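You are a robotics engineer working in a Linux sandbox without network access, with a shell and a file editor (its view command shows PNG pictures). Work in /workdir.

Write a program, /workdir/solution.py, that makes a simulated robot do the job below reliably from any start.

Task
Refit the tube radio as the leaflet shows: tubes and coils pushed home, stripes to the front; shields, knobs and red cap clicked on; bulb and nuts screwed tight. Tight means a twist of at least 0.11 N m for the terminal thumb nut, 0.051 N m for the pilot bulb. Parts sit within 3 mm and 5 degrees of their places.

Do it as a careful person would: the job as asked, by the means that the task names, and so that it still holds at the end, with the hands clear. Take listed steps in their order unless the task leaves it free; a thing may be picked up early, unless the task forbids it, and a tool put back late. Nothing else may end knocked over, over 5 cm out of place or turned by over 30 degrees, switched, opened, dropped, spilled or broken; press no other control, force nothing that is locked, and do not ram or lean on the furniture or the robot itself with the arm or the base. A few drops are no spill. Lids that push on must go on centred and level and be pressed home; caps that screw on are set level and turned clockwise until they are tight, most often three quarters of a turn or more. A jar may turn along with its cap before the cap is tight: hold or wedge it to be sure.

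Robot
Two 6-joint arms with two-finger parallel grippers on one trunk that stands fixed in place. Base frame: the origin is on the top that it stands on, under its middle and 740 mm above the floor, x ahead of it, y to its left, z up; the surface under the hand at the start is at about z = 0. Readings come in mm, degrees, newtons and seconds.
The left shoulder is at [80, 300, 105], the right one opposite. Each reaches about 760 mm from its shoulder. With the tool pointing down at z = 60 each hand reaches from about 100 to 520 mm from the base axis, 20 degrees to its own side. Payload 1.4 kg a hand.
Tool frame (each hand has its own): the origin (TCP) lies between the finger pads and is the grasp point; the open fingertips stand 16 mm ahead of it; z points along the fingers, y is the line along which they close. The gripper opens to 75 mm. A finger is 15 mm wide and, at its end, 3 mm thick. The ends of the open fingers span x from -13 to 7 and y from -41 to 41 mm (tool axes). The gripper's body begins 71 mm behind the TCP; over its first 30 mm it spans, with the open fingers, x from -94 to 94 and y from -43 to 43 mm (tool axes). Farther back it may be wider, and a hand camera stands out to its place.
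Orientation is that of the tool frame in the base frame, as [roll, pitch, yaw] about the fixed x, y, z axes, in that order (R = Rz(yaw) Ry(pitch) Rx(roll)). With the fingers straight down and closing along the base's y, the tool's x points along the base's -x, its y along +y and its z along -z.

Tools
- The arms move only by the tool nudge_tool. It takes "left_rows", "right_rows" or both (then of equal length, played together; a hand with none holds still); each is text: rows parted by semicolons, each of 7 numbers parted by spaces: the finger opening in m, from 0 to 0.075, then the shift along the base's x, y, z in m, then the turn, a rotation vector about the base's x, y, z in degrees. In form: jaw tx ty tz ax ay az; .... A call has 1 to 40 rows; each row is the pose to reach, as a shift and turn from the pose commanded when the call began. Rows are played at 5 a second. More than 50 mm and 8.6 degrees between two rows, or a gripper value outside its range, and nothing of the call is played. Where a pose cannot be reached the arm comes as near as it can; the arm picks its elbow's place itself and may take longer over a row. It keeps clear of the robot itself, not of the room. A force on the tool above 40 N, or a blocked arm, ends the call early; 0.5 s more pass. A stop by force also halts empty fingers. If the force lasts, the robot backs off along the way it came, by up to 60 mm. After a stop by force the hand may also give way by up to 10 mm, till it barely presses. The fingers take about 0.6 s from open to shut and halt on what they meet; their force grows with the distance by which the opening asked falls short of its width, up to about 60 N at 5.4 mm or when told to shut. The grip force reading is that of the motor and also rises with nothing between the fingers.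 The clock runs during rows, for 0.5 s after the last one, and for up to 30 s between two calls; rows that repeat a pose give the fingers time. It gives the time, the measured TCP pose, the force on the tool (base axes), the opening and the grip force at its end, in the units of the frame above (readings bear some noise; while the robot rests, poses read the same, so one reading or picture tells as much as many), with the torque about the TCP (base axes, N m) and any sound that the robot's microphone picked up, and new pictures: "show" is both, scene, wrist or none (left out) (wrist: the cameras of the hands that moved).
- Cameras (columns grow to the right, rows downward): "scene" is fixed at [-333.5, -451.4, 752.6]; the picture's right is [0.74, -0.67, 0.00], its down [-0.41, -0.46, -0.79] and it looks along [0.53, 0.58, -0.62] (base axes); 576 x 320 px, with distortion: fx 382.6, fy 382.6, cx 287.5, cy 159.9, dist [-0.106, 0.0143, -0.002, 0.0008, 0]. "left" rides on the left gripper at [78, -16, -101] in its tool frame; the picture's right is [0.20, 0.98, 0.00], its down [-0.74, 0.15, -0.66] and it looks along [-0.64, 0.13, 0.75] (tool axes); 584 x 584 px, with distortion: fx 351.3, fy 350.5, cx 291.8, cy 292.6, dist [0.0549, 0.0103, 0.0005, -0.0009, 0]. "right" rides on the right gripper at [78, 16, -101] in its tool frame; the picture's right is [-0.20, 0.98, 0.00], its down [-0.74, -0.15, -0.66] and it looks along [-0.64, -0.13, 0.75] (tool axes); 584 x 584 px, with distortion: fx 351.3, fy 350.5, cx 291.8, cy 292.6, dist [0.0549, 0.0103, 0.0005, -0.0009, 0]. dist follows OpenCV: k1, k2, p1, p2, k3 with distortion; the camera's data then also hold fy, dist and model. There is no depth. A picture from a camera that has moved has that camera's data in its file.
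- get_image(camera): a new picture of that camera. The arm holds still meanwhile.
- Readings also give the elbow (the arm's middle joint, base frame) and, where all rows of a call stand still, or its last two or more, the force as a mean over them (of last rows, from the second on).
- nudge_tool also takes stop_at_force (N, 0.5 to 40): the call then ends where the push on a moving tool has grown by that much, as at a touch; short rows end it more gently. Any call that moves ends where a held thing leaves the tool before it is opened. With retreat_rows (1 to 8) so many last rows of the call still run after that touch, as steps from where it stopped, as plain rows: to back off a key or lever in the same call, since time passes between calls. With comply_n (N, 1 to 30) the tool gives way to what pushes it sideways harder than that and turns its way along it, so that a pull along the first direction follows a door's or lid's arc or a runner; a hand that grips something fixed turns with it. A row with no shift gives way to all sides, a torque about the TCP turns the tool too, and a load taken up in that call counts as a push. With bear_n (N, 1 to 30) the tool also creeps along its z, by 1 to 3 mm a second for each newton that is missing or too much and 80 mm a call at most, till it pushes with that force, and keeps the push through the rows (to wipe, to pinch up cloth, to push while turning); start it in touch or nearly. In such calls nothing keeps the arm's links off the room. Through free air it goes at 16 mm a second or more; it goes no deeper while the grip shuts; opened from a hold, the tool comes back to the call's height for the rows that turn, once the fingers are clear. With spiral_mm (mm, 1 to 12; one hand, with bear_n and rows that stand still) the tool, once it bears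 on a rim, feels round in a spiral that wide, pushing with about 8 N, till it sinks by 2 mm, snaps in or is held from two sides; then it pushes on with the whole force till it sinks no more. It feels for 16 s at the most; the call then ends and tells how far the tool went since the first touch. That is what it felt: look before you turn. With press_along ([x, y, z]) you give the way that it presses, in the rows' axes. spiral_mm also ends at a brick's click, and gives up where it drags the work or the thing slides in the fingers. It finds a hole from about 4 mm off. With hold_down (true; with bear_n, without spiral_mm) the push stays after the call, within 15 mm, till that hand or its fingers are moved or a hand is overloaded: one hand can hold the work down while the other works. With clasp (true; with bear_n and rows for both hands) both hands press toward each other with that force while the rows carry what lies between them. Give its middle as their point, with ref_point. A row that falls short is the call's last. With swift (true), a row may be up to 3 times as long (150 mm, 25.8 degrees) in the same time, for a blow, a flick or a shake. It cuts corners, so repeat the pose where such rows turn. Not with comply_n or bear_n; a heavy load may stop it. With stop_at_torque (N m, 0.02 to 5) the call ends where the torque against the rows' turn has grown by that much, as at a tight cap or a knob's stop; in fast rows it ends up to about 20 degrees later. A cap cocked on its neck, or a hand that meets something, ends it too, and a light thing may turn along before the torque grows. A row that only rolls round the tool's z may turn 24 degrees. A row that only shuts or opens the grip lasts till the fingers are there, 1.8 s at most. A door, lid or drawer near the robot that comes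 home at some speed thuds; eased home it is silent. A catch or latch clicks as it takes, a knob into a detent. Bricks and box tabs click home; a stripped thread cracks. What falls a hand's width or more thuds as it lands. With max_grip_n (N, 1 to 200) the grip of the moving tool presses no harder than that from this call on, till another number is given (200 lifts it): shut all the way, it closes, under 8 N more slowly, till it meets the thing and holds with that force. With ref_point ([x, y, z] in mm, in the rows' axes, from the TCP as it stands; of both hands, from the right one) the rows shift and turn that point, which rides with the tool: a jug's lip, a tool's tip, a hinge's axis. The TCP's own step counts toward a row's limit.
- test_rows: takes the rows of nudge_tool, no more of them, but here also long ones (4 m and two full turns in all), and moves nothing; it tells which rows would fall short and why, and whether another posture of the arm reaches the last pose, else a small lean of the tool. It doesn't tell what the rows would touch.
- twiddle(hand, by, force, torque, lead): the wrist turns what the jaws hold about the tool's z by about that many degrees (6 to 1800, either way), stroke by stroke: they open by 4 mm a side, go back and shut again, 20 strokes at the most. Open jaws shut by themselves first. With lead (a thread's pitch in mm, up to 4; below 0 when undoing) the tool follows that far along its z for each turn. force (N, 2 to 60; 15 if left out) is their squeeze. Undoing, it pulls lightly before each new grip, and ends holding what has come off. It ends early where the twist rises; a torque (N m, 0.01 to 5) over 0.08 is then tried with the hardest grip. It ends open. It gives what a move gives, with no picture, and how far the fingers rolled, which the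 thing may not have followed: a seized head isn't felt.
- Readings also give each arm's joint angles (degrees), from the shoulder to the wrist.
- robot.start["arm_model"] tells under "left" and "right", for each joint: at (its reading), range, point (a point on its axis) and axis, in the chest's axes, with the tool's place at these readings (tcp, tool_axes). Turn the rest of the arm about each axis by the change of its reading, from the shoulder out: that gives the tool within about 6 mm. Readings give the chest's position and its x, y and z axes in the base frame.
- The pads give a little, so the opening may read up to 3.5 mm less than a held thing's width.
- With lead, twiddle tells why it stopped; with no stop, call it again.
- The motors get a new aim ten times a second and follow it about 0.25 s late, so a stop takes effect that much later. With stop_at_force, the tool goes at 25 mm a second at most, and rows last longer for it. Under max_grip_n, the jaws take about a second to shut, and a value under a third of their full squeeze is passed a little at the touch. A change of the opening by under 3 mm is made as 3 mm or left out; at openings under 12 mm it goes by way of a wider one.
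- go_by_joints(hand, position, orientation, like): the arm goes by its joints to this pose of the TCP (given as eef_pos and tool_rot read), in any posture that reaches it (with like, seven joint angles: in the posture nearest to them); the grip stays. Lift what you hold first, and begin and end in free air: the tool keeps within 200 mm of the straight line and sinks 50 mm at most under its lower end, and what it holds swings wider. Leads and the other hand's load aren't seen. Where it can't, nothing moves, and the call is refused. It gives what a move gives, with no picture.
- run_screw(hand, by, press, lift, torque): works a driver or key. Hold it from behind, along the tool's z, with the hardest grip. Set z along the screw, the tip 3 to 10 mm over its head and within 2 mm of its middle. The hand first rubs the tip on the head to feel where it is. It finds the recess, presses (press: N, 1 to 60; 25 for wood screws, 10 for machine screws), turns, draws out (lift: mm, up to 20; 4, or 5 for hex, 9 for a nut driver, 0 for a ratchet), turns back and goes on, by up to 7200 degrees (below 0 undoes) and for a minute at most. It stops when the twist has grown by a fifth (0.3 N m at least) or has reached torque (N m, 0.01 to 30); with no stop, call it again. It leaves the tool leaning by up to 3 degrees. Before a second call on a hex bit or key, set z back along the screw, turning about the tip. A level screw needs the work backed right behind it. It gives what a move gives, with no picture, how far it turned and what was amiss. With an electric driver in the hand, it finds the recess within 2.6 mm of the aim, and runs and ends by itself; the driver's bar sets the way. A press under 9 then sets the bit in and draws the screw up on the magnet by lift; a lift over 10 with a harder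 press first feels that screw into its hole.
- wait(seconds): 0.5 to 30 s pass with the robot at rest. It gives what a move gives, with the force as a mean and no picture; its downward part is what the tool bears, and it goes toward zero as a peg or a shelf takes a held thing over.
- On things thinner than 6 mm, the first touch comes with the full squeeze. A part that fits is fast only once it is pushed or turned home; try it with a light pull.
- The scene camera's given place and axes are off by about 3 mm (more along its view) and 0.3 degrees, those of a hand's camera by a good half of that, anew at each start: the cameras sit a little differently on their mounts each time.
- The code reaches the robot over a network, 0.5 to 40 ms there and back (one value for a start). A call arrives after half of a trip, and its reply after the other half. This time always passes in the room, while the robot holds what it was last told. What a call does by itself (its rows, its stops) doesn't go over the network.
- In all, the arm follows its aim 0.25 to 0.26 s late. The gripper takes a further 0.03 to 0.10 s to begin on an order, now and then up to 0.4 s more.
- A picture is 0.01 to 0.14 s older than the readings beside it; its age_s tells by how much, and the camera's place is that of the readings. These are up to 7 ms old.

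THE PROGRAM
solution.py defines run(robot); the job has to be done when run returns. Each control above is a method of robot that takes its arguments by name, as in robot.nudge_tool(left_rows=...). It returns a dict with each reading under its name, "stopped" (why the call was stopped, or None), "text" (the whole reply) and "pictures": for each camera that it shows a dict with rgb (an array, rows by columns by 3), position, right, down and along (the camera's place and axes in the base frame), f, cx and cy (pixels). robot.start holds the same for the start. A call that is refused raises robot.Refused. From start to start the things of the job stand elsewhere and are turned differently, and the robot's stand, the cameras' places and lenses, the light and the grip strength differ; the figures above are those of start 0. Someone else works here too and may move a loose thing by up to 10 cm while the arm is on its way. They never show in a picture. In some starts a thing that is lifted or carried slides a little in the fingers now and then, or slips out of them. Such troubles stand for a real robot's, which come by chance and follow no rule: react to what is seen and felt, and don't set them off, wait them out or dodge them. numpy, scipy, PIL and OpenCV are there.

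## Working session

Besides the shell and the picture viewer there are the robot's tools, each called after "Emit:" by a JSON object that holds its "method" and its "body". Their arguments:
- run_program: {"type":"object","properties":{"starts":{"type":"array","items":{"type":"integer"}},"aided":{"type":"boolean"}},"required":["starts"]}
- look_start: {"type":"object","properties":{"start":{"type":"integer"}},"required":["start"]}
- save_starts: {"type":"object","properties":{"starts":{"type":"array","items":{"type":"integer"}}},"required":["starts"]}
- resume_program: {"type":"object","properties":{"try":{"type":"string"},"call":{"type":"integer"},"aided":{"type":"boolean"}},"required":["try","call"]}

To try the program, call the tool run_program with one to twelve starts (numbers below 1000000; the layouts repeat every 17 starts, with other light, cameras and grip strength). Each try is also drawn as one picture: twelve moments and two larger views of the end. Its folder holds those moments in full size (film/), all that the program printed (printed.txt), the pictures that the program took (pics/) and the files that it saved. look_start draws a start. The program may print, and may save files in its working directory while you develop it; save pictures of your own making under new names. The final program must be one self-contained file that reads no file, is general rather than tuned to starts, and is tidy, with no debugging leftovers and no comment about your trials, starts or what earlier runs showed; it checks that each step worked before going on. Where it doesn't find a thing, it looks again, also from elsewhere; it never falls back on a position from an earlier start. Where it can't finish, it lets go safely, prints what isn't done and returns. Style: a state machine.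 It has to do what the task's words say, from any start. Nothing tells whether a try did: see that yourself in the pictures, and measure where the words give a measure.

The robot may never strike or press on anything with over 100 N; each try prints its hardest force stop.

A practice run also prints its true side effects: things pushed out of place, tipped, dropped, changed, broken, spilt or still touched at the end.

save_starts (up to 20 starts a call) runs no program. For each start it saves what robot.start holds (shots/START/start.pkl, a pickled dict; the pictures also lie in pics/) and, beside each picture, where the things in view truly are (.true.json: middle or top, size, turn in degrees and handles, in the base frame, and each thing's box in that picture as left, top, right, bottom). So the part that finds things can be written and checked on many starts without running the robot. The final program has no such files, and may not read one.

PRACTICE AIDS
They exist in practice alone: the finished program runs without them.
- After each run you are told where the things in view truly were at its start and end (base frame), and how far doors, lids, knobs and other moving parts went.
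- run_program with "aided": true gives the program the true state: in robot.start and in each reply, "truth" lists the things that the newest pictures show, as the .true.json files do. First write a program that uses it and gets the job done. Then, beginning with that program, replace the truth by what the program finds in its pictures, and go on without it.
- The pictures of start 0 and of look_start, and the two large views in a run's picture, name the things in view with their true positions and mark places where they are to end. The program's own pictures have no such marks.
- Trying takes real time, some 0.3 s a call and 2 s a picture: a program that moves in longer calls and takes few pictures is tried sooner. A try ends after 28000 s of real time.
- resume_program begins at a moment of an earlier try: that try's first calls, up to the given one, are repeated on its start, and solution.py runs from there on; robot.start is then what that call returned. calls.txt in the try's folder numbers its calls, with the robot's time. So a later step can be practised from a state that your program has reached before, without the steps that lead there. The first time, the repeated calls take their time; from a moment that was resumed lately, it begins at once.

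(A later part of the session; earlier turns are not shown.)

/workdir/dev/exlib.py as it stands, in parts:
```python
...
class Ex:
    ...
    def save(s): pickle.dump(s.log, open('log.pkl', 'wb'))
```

Emit:
{"method": "run_program", "body": {"starts": [141,142,144,150,151,152,153,154,155,157]}}

```text
start 141: the program ran to its end; ended at 2044 s after 2369 calls; force stops 0; side effects: none; picture: runs/037_start141/film.png
truly, at the start (base frame, mm): terminal thumb nut middle [469.0, 424.0, 7.0], turned -109.0 degrees; terminal thumb nut middle [460.0, 318.0, 7.0], turned 124.0 degrees; red bulb cap middle [155.0, -35.0, 14.0], turned -33.0 degrees; small knob middle [420.0, -255.0, 10.0], turned -84.0 degrees; large knob middle [114.0, -108.0, 10.0], turned 9.0 degrees; small knob middle [254.0, -236.0, 10.0], turned -92.0 degrees; red coil middle [436.0, -40.0, 41.0], turned -75.0 degrees; yellow coil middle [451.0, -98.0, 41.0], turned -75.0 degrees; blue coil middle [421.0, 18.0, 41.0], turned -75.0 degrees; slim tube middle [299.0, 601.0, 50.0], turned -58.0 degrees; slim tube middle [336.0, 541.0, 50.0], turned -58.0 degrees; tube shield middle [485.0, 185.0, 20.0], turned -85.0 degrees; tube shield middle [284.0, -130.0, 20.0], turned 83.0 degrees; power tube middle [341.0, 667.0, 62.0], turned -58.0 degrees; power tube middle [414.0, 548.0, 62.0], turned -58.0 degrees; rectifier tube middle [377.0, 608.0, 63.0], turned -58.0 degrees
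truly, at the end (base frame, mm): terminal thumb nut middle [257.0, 412.0, 63.0], turned -20.0 degrees; terminal thumb nut middle [257.0, 362.0, 63.0], turned 104.0 degrees; red bulb cap middle [257.0, 112.0, 70.0], turned 178.0 degrees; small knob middle [257.0, 172.0, 63.0], turned -13.0 degrees; large knob middle [257.0, 236.0, 63.0], turned 169.0 degrees; small knob middle [257.0, 302.0, 63.0], turned 58.0 degrees; red coil middle [323.0, 400.0, 71.0], turned -91.0 degrees; yellow coil middle [323.0, 260.0, 71.0], turned -91.0 degrees; blue coil middle [323.0, 120.0, 71.0], turned -90.0 degrees; tube shield middle [323.0, 330.0, 91.0], turned -170.0 degrees; tube shield middle [323.0, 190.0, 91.0], turned 40.0 degrees; power tube middle [392.0, 391.0, 92.0], turned -90.0 degrees; power tube middle [391.0, 315.0, 92.0], turned -90.0 degrees; rectifier tube middle [392.0, 235.0, 93.0], turned -90.0 degrees; tube holder middle [348.0, 589.0, 10.0], turned -58.0 degrees; radio chassis middle [325.0, 260.0, 53.0], turned -90.0 degrees
The radio is refitted.

start 142: the program ran to its end; ended at 2150 s after 2529 calls; force stops 1, the hardest at 40 N; side effects: none; picture: runs/037_start142/film.png
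truly, at the start (base frame, mm): terminal thumb nut middle [125.0, -2.0, 7.0], turned 57.0 degrees; terminal thumb nut middle [105.0, -86.0, 7.0], turned -3.0 degrees; red bulb cap middle [313.0, -588.0, 14.0], turned 89.0 degrees; small knob middle [262.0, -463.0, 10.0], turned -3.0 degrees; small knob middle [596.0, -543.0, 10.0], turned -163.0 degrees; red coil middle [415.0, -550.0, 41.0], turned -90.0 degrees; yellow coil middle [415.0, -610.0, 41.0], turned -90.0 degrees; blue coil middle [415.0, -490.0, 41.0], turned -90.0 degrees; slim tube middle [339.0, 130.0, 50.0], turned -84.0 degrees; slim tube middle [347.0, 61.0, 50.0], turned -84.0 degrees; tube shield middle [149.0, -736.0, 20.0], turned 153.0 degrees; tube shield middle [373.0, -789.0, 20.0], turned 68.0 degrees; power tube middle [405.0, 173.0, 62.0], turned -84.0 degrees; power tube middle [420.0, 33.0, 62.0], turned -84.0 degrees; rectifier tube middle [413.0, 103.0, 63.0], turned -84.0 degrees; pen middle [616.0, 345.0, 75.0], turned 29.0 degrees
truly, at the end (base frame, mm): terminal thumb nut middle [257.0, -138.0, 63.0], turned 118.0 degrees; terminal thumb nut middle [257.0, -88.0, 63.0], turned 35.0 degrees; red bulb cap middle [257.0, -388.0, 70.0], turned -145.0 degrees; small knob middle [257.0, -198.0, 63.0], turned 117.0 degrees; large knob middle [257.0, -264.0, 63.0], turned -91.0 degrees; small knob middle [257.0, -328.0, 63.0], turned 148.0 degrees; red coil middle [323.0, -100.0, 71.0], turned -91.0 degrees; yellow coil middle [323.0, -240.0, 71.0], turned -91.0 degrees; blue coil middle [323.0, -380.0, 71.0], turned -90.0 degrees; tube shield middle [323.0, -310.0, 91.0], turned -162.0 degrees; tube shield middle [323.0, -170.0, 91.0], turned 146.0 degrees; power tube middle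 [392.0, -111.0, 92.0], turned -90.0 degrees; power tube middle [392.0, -185.0, 92.0], turned -90.0 degrees; rectifier tube middle [392.0, -265.0, 94.0], turned -90.0 degrees; radio chassis middle [325.0, -240.0, 53.0], turned -90.0 degrees; coil holder middle [415.0, -575.0, 10.0], turned -90.0 degrees
The thumb nut is not where it was.
FASTEN: stopped in row 4 (right hand): the force on the tool passed its limit at 40 N (the readings are from after the stop); the commanded pose is now the measured one.
The radio is refitted.

start 144: the program ran to its end; ended at 2148 s after 2500 calls; force stops 0; side effects: none; picture: runs/037_start144/film.png
truly, at the start (base frame, mm): terminal thumb nut middle [478.0, 248.0, 7.0], turned 165.0 degrees; terminal thumb nut middle [515.0, 435.0, 7.0], turned -120.0 degrees; pilot bulb middle [228.0, -333.0, 8.0], turned 147.0 degrees; red bulb cap middle [229.0, -175.0, 14.0], turned -43.0 degrees; small knob middle [426.0, -227.0, 10.0], turned 178.0 degrees; large knob middle [293.0, -412.0, 10.0], turned -77.0 degrees; small knob middle [498.0, -224.0, 10.0], turned 19.0 degrees; red coil middle [324.0, -160.0, 41.0], turned -74.0 degrees; yellow coil middle [340.0, -217.0, 41.0], turned -74.0 degrees; blue coil middle [307.0, -102.0, 41.0], turned -74.0 degrees; slim tube middle [310.0, 513.0, 50.0], turned -95.0 degrees; slim tube middle [304.0, 443.0, 50.0], turned -95.0 degrees; tube shield middle [121.0, -133.0, 20.0], turned 17.0 degrees; tube shield middle [475.0, -102.0, 20.0], turned 86.0 degrees; power tube middle [383.0, 541.0, 62.0], turned -95.0 degrees; power tube middle [370.0, 402.0, 62.0], turned -95.0 degrees
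truly, at the end (base frame, mm): terminal thumb nut middle [257.0, 312.0, 63.0], turned 93.0 degrees; terminal thumb nut middle [257.0, 262.0, 63.0], turned 118.0 degrees; red bulb cap middle [257.0, 12.0, 70.0], turned -167.0 degrees; small knob middle [257.0, 72.0, 63.0], turned -162.0 degrees; large knob middle [257.0, 136.0, 63.0], turned -7.0 degrees; small knob middle [257.0, 202.0, 63.0], turned 60.0 degrees; red coil middle [323.0, 300.0, 71.0], turned -91.0 degrees; yellow coil middle [323.0, 160.0, 71.0], turned -89.0 degrees; tube shield middle [323.0, 90.0, 91.0], turned 20.0 degrees; tube shield middle [323.0, 230.0, 91.0], turned -102.0 degrees; power tube middle [391.0, 290.0, 92.0], turned -90.0 degrees; power tube middle [391.0, 215.0, 92.0], turned -90.0 degrees; rectifier tube middle [392.0, 135.0, 93.0], turned -90.0 degrees; tube holder middle [342.0, 475.0, 10.0], turned -95.0 degrees; coil holder middle [330.0, -184.0, 10.0], turned -74.0 degrees; radio chassis middle [325.0, 160.0, 53.0], turned -90.0 degrees
The radio is refitted.

start 150: the program ran to its end; ended at 2326 s after 2813 calls; force stops 0; side effects: none; picture: runs/037_start150/film.png
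truly, at the start (base frame, mm): terminal thumb nut middle [102.0, 166.0, 7.0], turned 92.0 degrees; pilot bulb middle [124.0, -202.0, 8.0], turned -69.0 degrees; red bulb cap middle [232.0, -142.0, 14.0], turned 83.0 degrees; small knob middle [173.0, -165.0, 10.0], turned 8.0 degrees; large knob middle [471.0, -276.0, 10.0], turned 127.0 degrees; red coil middle [365.0, -200.0, 41.0], turned -90.0 degrees; yellow coil middle [365.0, -260.0, 41.0], turned -90.0 degrees; blue coil middle [358.0, -88.0, 17.0], turned 85.0 degrees; slim tube middle [259.0, 455.0, 50.0], turned -81.0 degrees; slim tube middle [270.0, 386.0, 50.0], turned -81.0 degrees; tube shield middle [255.0, -309.0, 20.0], turned -168.0 degrees; tube shield middle [383.0, -390.0, 20.0], turned -95.0 degrees; power tube middle [323.0, 501.0, 62.0], turned -81.0 degrees; power tube middle [345.0, 363.0, 62.0], turned -81.0 degrees; rectifier tube middle [334.0, 432.0, 63.0], turned -81.0 degrees; coil holder middle [365.0, -225.0, 10.0], turned -90.0 degrees
truly, at the end (base frame, mm): terminal thumb nut middle [207.0, 262.0, 63.0], turned 143.0 degrees; terminal thumb nut middle [207.0, 212.0, 63.0], turned 50.0 degrees; red bulb cap middle [207.0, -38.0, 70.0], turned -60.0 degrees; small knob middle [207.0, 22.0, 63.0], turned 7.0 degrees; large knob middle [207.0, 86.0, 63.0], turned 137.0 degrees; small knob middle [207.0, 152.0, 63.0], turned 15.0 degrees; red coil middle [273.0, 250.0, 71.0], turned -91.0 degrees; yellow coil middle [273.0, 110.0, 71.0], turned -90.0 degrees; blue coil middle [273.0, -30.0, 71.0], turned -89.0 degrees; slim tube middle [273.0, 180.0, 80.0], turned -90.0 degrees; tube shield middle [273.0, 40.0, 91.0], turned -176.0 degrees; tube shield middle [273.0, 180.0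, 91.0], turned -128.0 degrees; power tube middle [342.0, 240.0, 92.0], turned -90.0 degrees; power tube middle [341.0, 165.0, 92.0], turned -90.0 degrees; rectifier tube middle [341.0, 85.0, 93.0], turned -90.0 degrees; tube holder middle [299.0, 426.0, 10.0], turned -81.0 degrees
PICK: stopped in row 4 (right hand): the held thing left the tool; the commanded pose is now the measured one.
The blue coil is not where it was.
The radio is refitted.

start 151: the program ran to its end; ended at 2365 s after 2821 calls; force stops 0; side effects: none; picture: runs/037_start151/film.png
truly, at the start (base frame, mm): terminal thumb nut middle [529.0, 705.0, 7.0], turned -143.0 degrees; terminal thumb nut middle [244.0, 552.0, 7.0], turned 165.0 degrees; pilot bulb middle [196.0, 47.0, 8.0], turned -169.0 degrees; red bulb cap middle [623.0, -126.0, 14.0], turned -18.0 degrees; small knob middle [276.0, -55.0, 10.0], turned -170.0 degrees; large knob middle [268.0, -130.0, 10.0], turned -152.0 degrees; small knob middle [129.0, 45.0, 10.0], turned -42.0 degrees; red coil middle [415.0, -100.0, 41.0], turned -90.0 degrees; yellow coil middle [409.0, -297.0, 17.0], turned 83.0 degrees; blue coil middle [415.0, -40.0, 41.0], turned -90.0 degrees; slim tube middle [379.0, 567.0, 50.0], turned -87.0 degrees; slim tube middle [383.0, 497.0, 50.0], turned -87.0 degrees; tube shield middle [115.0, -71.0, 20.0], turned 129.0 degrees; tube shield middle [271.0, -244.0, 20.0], turned 67.0 degrees; power tube middle [448.0, 605.0, 62.0], turned -87.0 degrees; power tube middle [454.0, 465.0, 62.0], turned -87.0 degrees
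truly, at the end (base frame, mm): terminal thumb nut middle [257.0, 362.0, 63.0], turned -138.0 degrees; terminal thumb nut middle [257.0, 312.0, 63.0], turned 166.0 degrees; red bulb cap middle [256.0, 62.0, 70.0], turned -47.0 degrees; small knob middle [257.0, 252.0, 63.0], turned -170.0 degrees; large knob middle [257.0, 186.0, 63.0], turned -161.0 degrees; small knob middle [257.0, 122.0, 63.0], turned 58.0 degrees; red coil middle [323.0, 350.0, 71.0], turned -91.0 degrees; yellow coil middle [323.0, 210.0, 71.0], turned -89.0 degrees; blue coil middle [322.0, 70.0, 71.0], turned -91.0 degrees; tube shield middle [323.0, 140.0, 91.0], turned -161.0 degrees; tube shield middle [323.0, 280.0, 91.0], turned -33.0 degrees; power tube middle [392.0, 340.0, 92.0], turned -90.0 degrees; power tube middle [391.0, 265.0, 92.0], turned -90.0 degrees; rectifier tube middle [391.0, 185.0, 93.0], turned -90.0 degrees; tube holder middle [416.0, 534.0, 10.0], turned -87.0 degrees; coil holder middle [415.0, -125.0, 10.0], turned -90.0 degrees
Looking from elsewhere, as there is no free way for the arm.
The radio is refitted.

start 152: the program ran to its end; ended at 2295 s after 2807 calls; force stops 1, the hardest at 40 N; side effects: none; picture: runs/037_start152/film.png
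truly, at the start (base frame, mm): terminal thumb nut middle [491.0, 299.0, 7.0], turned -99.0 degrees; pilot bulb middle [514.0, -173.0, 8.0], turned 23.0 degrees; red bulb cap middle [481.0, 213.0, 14.0], turned 18.0 degrees; small knob middle [175.0, 74.0, 10.0], turned 83.0 degrees; large knob middle [189.0, -211.0, 10.0], turned 136.0 degrees; small knob middle [562.0, 31.0, 10.0], turned -45.0 degrees; red coil middle [381.0, -62.0, 41.0], turned -82.0 degrees; yellow coil middle [389.0, -121.0, 41.0], turned -82.0 degrees; blue coil middle [373.0, -2.0, 41.0], turned -82.0 degrees; tube shield middle [69.0, 120.0, 20.0], turned 158.0 degrees; tube shield middle [229.0, 15.0, 20.0], turned 172.0 degrees; power tube middle [364.0, 544.0, 62.0], turned -83.0 degrees; rectifier tube middle [356.0, 613.0, 63.0], turned -83.0 degrees; radio chassis middle [325.0, 260.0, 53.0], turned -90.0 degrees; leaflet middle [619.0, 280.0, 133.0], turned -90.0 degrees; speaker middle [630.0, -300.0, 80.0], turned -102.0 degrees
truly, at the end (base frame, mm): terminal thumb nut middle [257.0, 362.0, 63.0], turned 178.0 degrees; terminal thumb nut middle [257.0, 412.0, 63.0], turned 143.0 degrees; red bulb cap middle [257.0, 112.0, 70.0], turned -171.0 degrees; small knob middle [257.0, 172.0, 63.0], turned -138.0 degrees; large knob middle [257.0, 236.0, 63.0], turned -65.0 degrees; small knob middle [257.0, 302.0, 63.0], turned -4.0 degrees; red coil middle [323.0, 400.0, 71.0], turned -91.0 degrees; yellow coil middle [323.0, 260.0, 71.0], turned -91.0 degrees; blue coil middle [323.0, 120.0, 71.0], turned -90.0 degrees; tube shield middle [323.0, 190.0, 91.0], turned -171.0 degrees; tube shield middle [323.0, 330.0, 91.0], turned -114.0 degrees; power tube middle [392.0,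 390.0, 92.0], turned -90.0 degrees; power tube middle [392.0, 315.0, 92.0], turned -90.0 degrees; rectifier tube middle [392.0, 235.0, 93.0], turned -90.0 degrees; tube holder middle [321.0, 609.0, 10.0], turned -83.0 degrees; coil holder middle [384.0, -86.0, 10.0], turned -82.0 degrees
PICK: the fingers do not get round the thumb nut.
PICK: the fingers missed the pilot bulb.
PICK: the fingers missed the pilot bulb.
FASTEN: stopped in row 4 (left hand): the force on the tool passed its limit at 40 N (the readings are from after the stop); the commanded pose is now the measured one.
The radio is refitted.

start 153: the program ran to its end; ended at 2177 s after 2619 calls; force stops 0; side effects: none; picture: runs/037_start153/film.png
truly, at the start (base frame, mm): terminal thumb nut middle [416.0, 471.0, 7.0], turned -54.0 degrees; pilot bulb middle [412.0, -244.0, 8.0], turned -96.0 degrees; red bulb cap middle [462.0, -179.0, 14.0], turned -116.0 degrees; small knob middle [72.0, -97.0, 10.0], turned -164.0 degrees; large knob middle [98.0, 82.0, 10.0], turned 169.0 degrees; small knob middle [261.0, -80.0, 10.0], turned 44.0 degrees; red coil middle [360.0, -46.0, 41.0], turned -102.0 degrees; yellow coil middle [347.0, -105.0, 41.0], turned -102.0 degrees; blue coil middle [373.0, 12.0, 41.0], turned -102.0 degrees; slim tube middle [327.0, 654.0, 50.0], turned -65.0 degrees; slim tube middle [357.0, 591.0, 50.0], turned -65.0 degrees; tube shield middle [472.0, -14.0, 20.0], turned 95.0 degrees; tube shield middle [159.0, -67.0, 20.0], turned -108.0 degrees; power tube middle [376.0, 716.0, 62.0], turned -65.0 degrees; power tube middle [435.0, 589.0, 62.0], turned -65.0 degrees; rectifier tube middle [405.0, 653.0, 63.0], turned -65.0 degrees
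truly, at the end (base frame, mm): terminal thumb nut middle [257.0, 412.0, 63.0], turned 119.0 degrees; terminal thumb nut middle [257.0, 362.0, 63.0], turned -153.0 degrees; red bulb cap middle [257.0, 112.0, 70.0], turned -107.0 degrees; small knob middle [257.0, 172.0, 63.0], turned 176.0 degrees; large knob middle [257.0, 236.0, 63.0], turned -132.0 degrees; small knob middle [257.0, 302.0, 63.0], turned -176.0 degrees; red coil middle [323.0, 400.0, 71.0], turned -91.0 degrees; yellow coil middle [323.0, 260.0, 71.0], turned -89.0 degrees; blue coil middle [323.0, 120.0, 71.0], turned -90.0 degrees; tube shield middle [323.0, 330.0, 91.0], turned 110.0 degrees; tube shield middle [323.0, 190.0, 91.0], turned -70.0 degrees; power tube middle [392.0, 390.0, 92.0], turned -90.0 degrees; power tube middle [392.0, 315.0, 92.0], turned -90.0 degrees; rectifier tube middle [392.0, 235.0, 93.0], turned -90.0 degrees; tube holder middle [374.0, 638.0, 10.0], turned -65.0 degrees; radio chassis middle [325.0, 260.0, 53.0], turned -90.0 degrees
The radio is refitted.

start 154: the program ran to its end; ended at 2208 s after 2499 calls; force stops 1, the hardest at 40 N; side effects: none; picture: runs/037_start154/film.png
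truly, at the start (base frame, mm): terminal thumb nut middle [542.0, 453.0, 7.0], turned 67.0 degrees; terminal thumb nut middle [83.0, 487.0, 7.0], turned -76.0 degrees; pilot bulb middle [235.0, -122.0, 8.0], turned 73.0 degrees; red bulb cap middle [344.0, -388.0, 14.0], turned 7.0 degrees; small knob middle [131.0, -220.0, 10.0], turned 20.0 degrees; large knob middle [422.0, 15.0, 10.0], turned -144.0 degrees; small knob middle [282.0, -182.0, 10.0], turned 164.0 degrees; red coil middle [359.0, -177.0, 41.0], turned -91.0 degrees; yellow coil middle [480.0, -286.0, 17.0], turned -89.0 degrees; blue coil middle [360.0, -117.0, 41.0], turned -91.0 degrees; slim tube middle [279.0, 474.0, 50.0], turned -97.0 degrees; slim tube middle [270.0, 405.0, 50.0], turned -97.0 degrees; tube shield middle [99.0, -10.0, 20.0], turned 110.0 degrees; tube shield middle [104.0, 129.0, 20.0], turned -37.0 degrees; power tube middle [352.0, 501.0, 62.0], turned -97.0 degrees; power tube middle [336.0, 362.0, 62.0], turned -97.0 degrees
truly, at the end (base frame, mm): terminal thumb nut middle [207.0, 262.0, 63.0], turned -69.0 degrees; terminal thumb nut middle [207.0, 212.0, 63.0], turned -105.0 degrees; red bulb cap middle [207.0, -38.0, 70.0], turned -119.0 degrees; small knob middle [207.0, 22.0, 63.0], turned 170.0 degrees; large knob middle [207.0, 86.0, 63.0], turned -114.0 degrees; small knob middle [207.0, 152.0, 63.0], turned 95.0 degrees; red coil middle [273.0, 250.0, 71.0], turned -91.0 degrees; yellow coil middle [273.0, 110.0, 71.0], turned -89.0 degrees; blue coil middle [273.0, -30.0, 71.0], turned -91.0 degrees; slim tube middle [273.0, 180.0, 80.0], turned -90.0 degrees; tube shield middle [273.0, 40.0, 91.0], turned -180.0 degrees; tube shield middle [273.0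, 180.0, 91.0], turned 150.0 degrees; power tube middle [342.0, 240.0, 92.0], turned -90.0 degrees; power tube middle [341.0, 165.0, 92.0], turned -90.0 degrees; rectifier tube middle [341.0, 85.0, 93.0], turned -90.0 degrees; tube holder middle [309.0, 436.0, 10.0], turned -97.0 degrees
FASTEN: stopped in row 5 (left hand): the force on the tool passed its limit at 40 N (the readings are from after the stop); the commanded pose is now the measured one.
The radio is refitted.

start 155: the program ran to its end; ended at 2220 s after 2635 calls; force stops 0; side effects: none; picture: runs/037_start155/film.png
truly, at the start (base frame, mm): terminal thumb nut middle [477.0, 236.0, 7.0], turned 56.0 degrees; terminal thumb nut middle [389.0, 397.0, 7.0], turned 157.0 degrees; pilot bulb middle [238.0, -128.0, 8.0], turned 66.0 degrees; small knob middle [486.0, -13.0, 10.0], turned -76.0 degrees; large knob middle [165.0, 292.0, 10.0], turned 95.0 degrees; small knob middle [450.0, -372.0, 10.0], turned -17.0 degrees; red coil middle [415.0, -150.0, 41.0], turned -90.0 degrees; yellow coil middle [492.0, -253.0, 17.0], turned -90.0 degrees; blue coil middle [415.0, -90.0, 41.0], turned -90.0 degrees; slim tube middle [228.0, 517.0, 50.0], turned -79.0 degrees; tube shield middle [303.0, -204.0, 20.0], turned -55.0 degrees; tube shield middle [331.0, -97.0, 20.0], turned 133.0 degrees; power tube middle [290.0, 565.0, 62.0], turned -79.0 degrees; power tube middle [317.0, 428.0, 62.0], turned -79.0 degrees; rectifier tube middle [304.0, 496.0, 63.0], turned -79.0 degrees; coil holder middle [415.0, -175.0, 10.0], turned -90.0 degrees
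truly, at the end (base frame, mm): terminal thumb nut middle [257.0, 312.0, 63.0], turned -24.0 degrees; terminal thumb nut middle [257.0, 262.0, 63.0], turned 100.0 degrees; red bulb cap middle [257.0, 12.0, 70.0], turned -116.0 degrees; small knob middle [257.0, 202.0, 63.0], turned 53.0 degrees; large knob middle [257.0, 136.0, 63.0], turned 65.0 degrees; small knob middle [257.0, 72.0, 63.0], turned 105.0 degrees; red coil middle [323.0, 300.0, 71.0], turned -91.0 degrees; yellow coil middle [323.0, 160.0, 71.0], turned -90.0 degrees; blue coil middle [323.0, 20.0, 71.0], turned -90.0 degrees; tube shield middle [323.0, 90.0, 91.0], turned 179.0 degrees; tube shield middle [323.0, 230.0, 91.0], turned -161.0 degrees; power tube middle [392.0, 290.0, 93.0], turned -90.0 degrees; power tube middle [391.0, 215.0, 92.0], turned -90.0 degrees; rectifier tube middle [392.0, 135.0, 93.0], turned -90.0 degrees; tube holder middle [269.0, 490.0, 10.0], turned -79.0 degrees; coil holder middle [415.0, -175.0, 10.0], turned -90.0 degrees
PICK: the fingers missed the thumb nut.
The thumb nut is not where it was.
PICK: the fingers do not get round the large knob.
The radio is refitted.

start 157: the program ran to its end; ended at 2100 s after 2425 calls; force stops 1, the hardest at 40 N; side effects: none; picture: runs/037_start157/film.png
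truly, at the start (base frame, mm): terminal thumb nut middle [31.0, 127.0, 7.0], turned 20.0 degrees; terminal thumb nut middle [476.0, 214.0, 7.0], turned -30.0 degrees; pilot bulb middle [227.0, -436.0, 8.0], turned -150.0 degrees; red bulb cap middle [421.0, -600.0, 14.0], turned -2.0 degrees; small knob middle [296.0, -460.0, 10.0], turned 44.0 degrees; large knob middle [476.0, -171.0, 10.0], turned 106.0 degrees; small knob middle [479.0, -533.0, 10.0], turned -151.0 degrees; red coil middle [378.0, -370.0, 41.0], turned -90.0 degrees; yellow coil middle [377.0, -430.0, 41.0], turned -90.0 degrees; blue coil middle [378.0, -310.0, 41.0], turned -90.0 degrees; slim tube middle [319.0, 341.0, 50.0], turned -120.0 degrees; slim tube middle [284.0, 281.0, 50.0], turned -120.0 degrees; tube shield middle [481.0, -282.0, 20.0], turned 96.0 degrees; tube shield middle [189.0, -363.0, 20.0], turned 41.0 degrees; power tube middle [397.0, 336.0, 62.0], turned -120.0 degrees; power tube middle [326.0, 215.0, 62.0], turned -120.0 degrees
truly, at the end (base frame, mm): terminal thumb nut middle [257.0, 62.0, 63.0], turned 140.0 degrees; terminal thumb nut middle [257.0, 112.0, 63.0], turned -51.0 degrees; red bulb cap middle [257.0, -188.0, 70.0], turned -150.0 degrees; small knob middle [257.0, 2.0, 63.0], turned 24.0 degrees; large knob middle [257.0, -64.0, 63.0], turned 166.0 degrees; small knob middle [257.0, -128.0, 63.0], turned 170.0 degrees; red coil middle [323.0, 100.0, 71.0], turned -90.0 degrees; yellow coil middle [323.0, -40.0, 71.0], turned -90.0 degrees; blue coil middle [323.0, -180.0, 71.0], turned -91.0 degrees; tube shield middle [323.0, 30.0, 91.0], turned 179.0 degrees; tube shield middle [323.0, -110.0, 91.0], turned -139.0 degrees; power tube middle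 [392.0, 89.0, 92.0], turned -90.0 degrees; power tube middle [391.0, 15.0, 92.0], turned -90.0 degrees; rectifier tube middle [391.0, -65.0, 93.0], turned -90.0 degrees; coil holder middle [377.0, -395.0, 10.0], turned -90.0 degrees; tube holder middle [332.0, 294.0, 10.0], turned -120.0 degrees
PICK: the thumb nut does not show under the hand.
The thumb nut is not where it was.
FASTEN: stopped in row 6 (left hand): the force on the tool passed its limit at 40 N (the readings are from after the stop); the commanded pose is now the measured one.
The radio is refitted.
```

View /workdir/runs/037_start144/film.png

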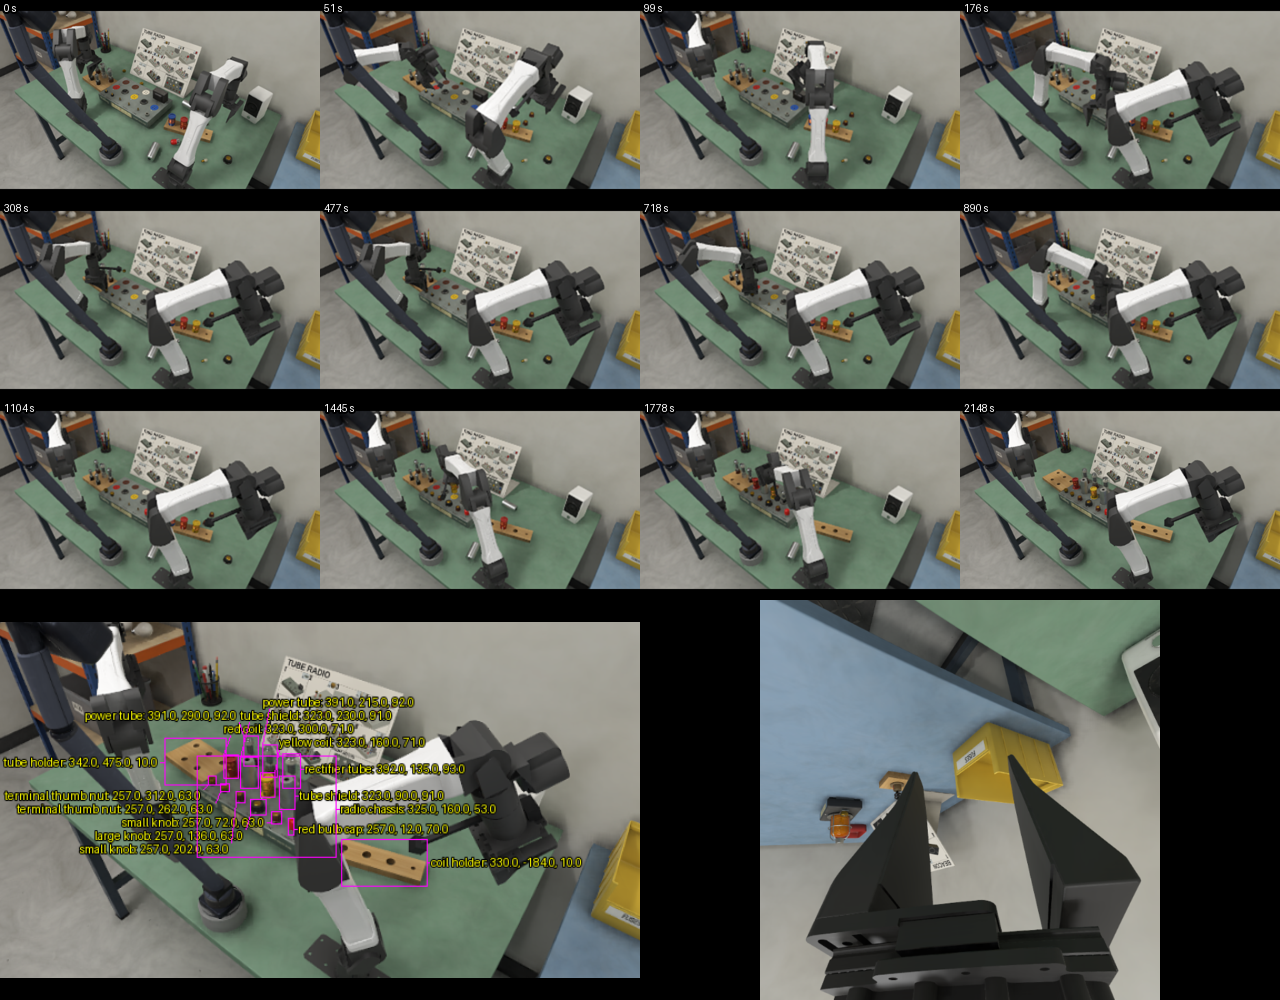

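```bash
cd /workdir/runs/037_start144; ls; ls film; ls pics | tail -8; tail -5 calls.txt | cut -c1-300
```

```text
calls.txt
film
film.png
pics
printed.txt
solution.py
00_0s.png
01_51s.png
02_99s.png
03_176s.png
04_308s.png
05_477s.png
06_718s.png
07_890s.png
08_1104s.png
09_1445s.png
10_1778s.png
11_2148s.png
938_left.json
938_left.png
952_left.json
952_left.png
972_left.json
972_left.png
986_left.json
986_left.png
2496 2144.1 s test_rows
2497 2144.8 s nudge_tool
2498 2144.9 s test_rows
2499 2144.9 s test_rows
2500 2147.7 s nudge_tool
```

```bash
cd /workdir/runs/037_start144/pics; python - <<'E'
import glob
from PIL import Image
fs=sorted(glob.glob('*.png'),key=lambda f:int(f.split('_')[0]))
print(len(fs),fs[-24:])
sel=fs[-24::2]
W=Image.new('RGB',(400*4,400*3))
for i,f in enumerate(sel): W.paste(Image.open(f).resize((400,400)),(400*(i%4),400*(i//4)))
W.save('/workdir/pics/late144.png')
E
```

```text
242 ['2298_left.png', '2303_left.png', '2310_left.png', '2318_left.png', '2327_left.png', '2332_left.png', '2336_left.png', '2376_left.png', '2381_left.png', '2386_left.png', '2393_left.png', '2401_left.png', '2409_left.png', '2414_left.png', '2418_left.png', '2462_left.png', '2468_left.png', '2473_left.png', '2480_left.png', '2503_left.png', '2511_left.png', '2516_left.png', '2520_left.png', '2566_left.png']
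```

View /workdir/pics/late144.png

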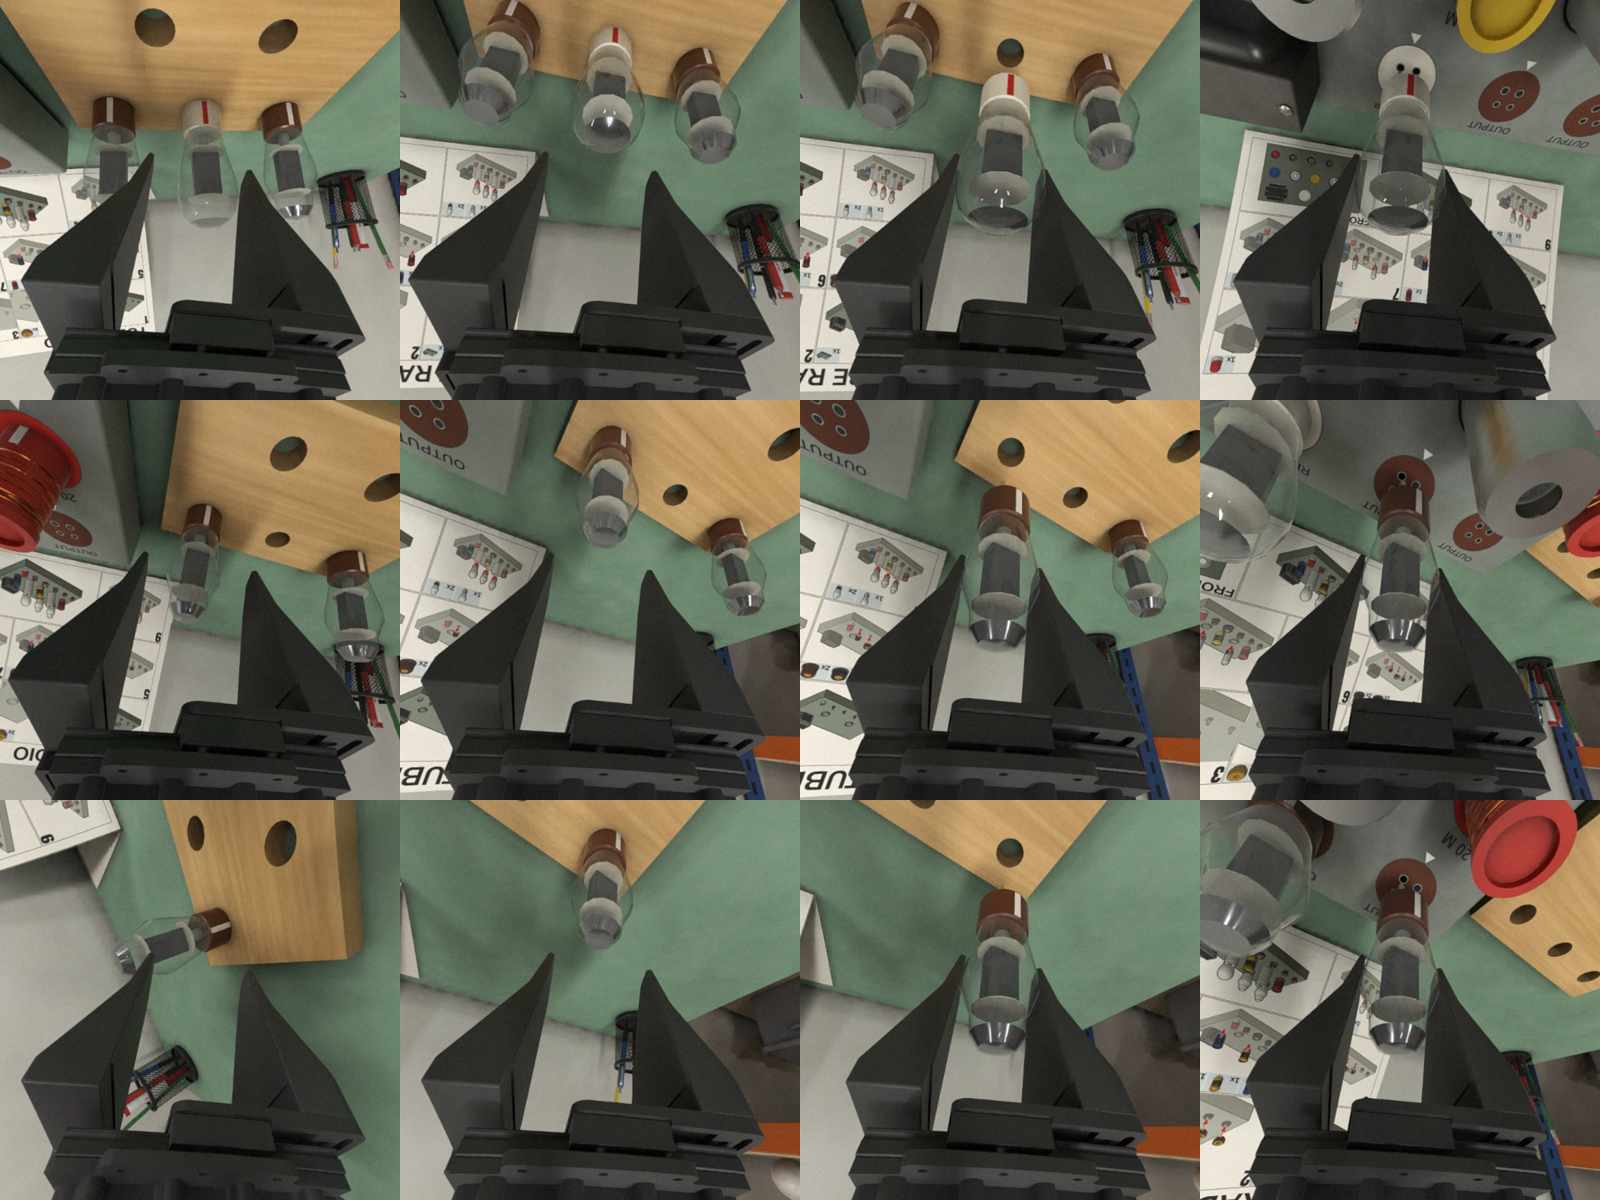

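```bash
cd /workdir/runs/037_start144/pics; python - <<'E'
import glob,numpy as np
from PIL import Image,ImageDraw
fs=sorted(glob.glob('*.png'),key=lambda f:int(f.split('_')[0]))
sel=[]
for f in fs[-130:]:
    a=np.array(Image.open(f).convert('RGB')).astype(int)
    n=((a[...,2]>a[...,0]*1.6)&(a[...,2]>a[...,1]*1.3)&(a[...,2]>60)).sum()
    if n>1500: sel.append(f);print(f,n)
sel=sel[-12:]
W=Image.new('RGB',(400*4,400*3))
for i,f in enumerate(sel):
    im=Image.open(f).convert('RGB').resize((400,400));ImageDraw.Draw(im).text((5,385),f,fill='yellow');W.paste(im,(400*(i%4),400*(i//4)))
W.save('/workdir/pics/late144.png')
E
```

```text
1083_left.png 3776
1091_right.png 5125
1096_right.png 2396
1106_left.png 5369
1114_left.png 5095
1122_left.png 5859
1128_left.png 7812
1135_left.png 8990
1169_left.png 8168
1175_left.png 10654
1186_left.png 12345
1206_left.png 10730
1339_right.png 2514
1343_right.png 2082
1458_right.png 2663
1462_right.png 2709
1489_right.png 2615
1517_right.png 2672
1522_right.png 3477
1527_right.png 9559
1534_right.png 10193
1543_right.png 8954
1551_right.png 9441
1556_right.png 11477
1560_right.png 10894
1602_right.png 8340
1619_right.png 5015
1633_right.png 3899
1641_right.png 4756
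1705_right.png 1862
1710_right.png 2075
1843_left.png 6029
1847_left.png 6973
1891_left.png 6021
2039_right.png 3156
2049_right.png 2023
2084_right.png 2527
2210_right.png 2973
2215_right.png 2202
2261_left.png 4313
2268_left.png 5418
2293_left.png 5020
2409_left.png 3418
2414_left.png 2814
2418_left.png 2366
2462_left.png 2926
2516_left.png 2500
2520_left.png 1971
2566_left.png 1647
```

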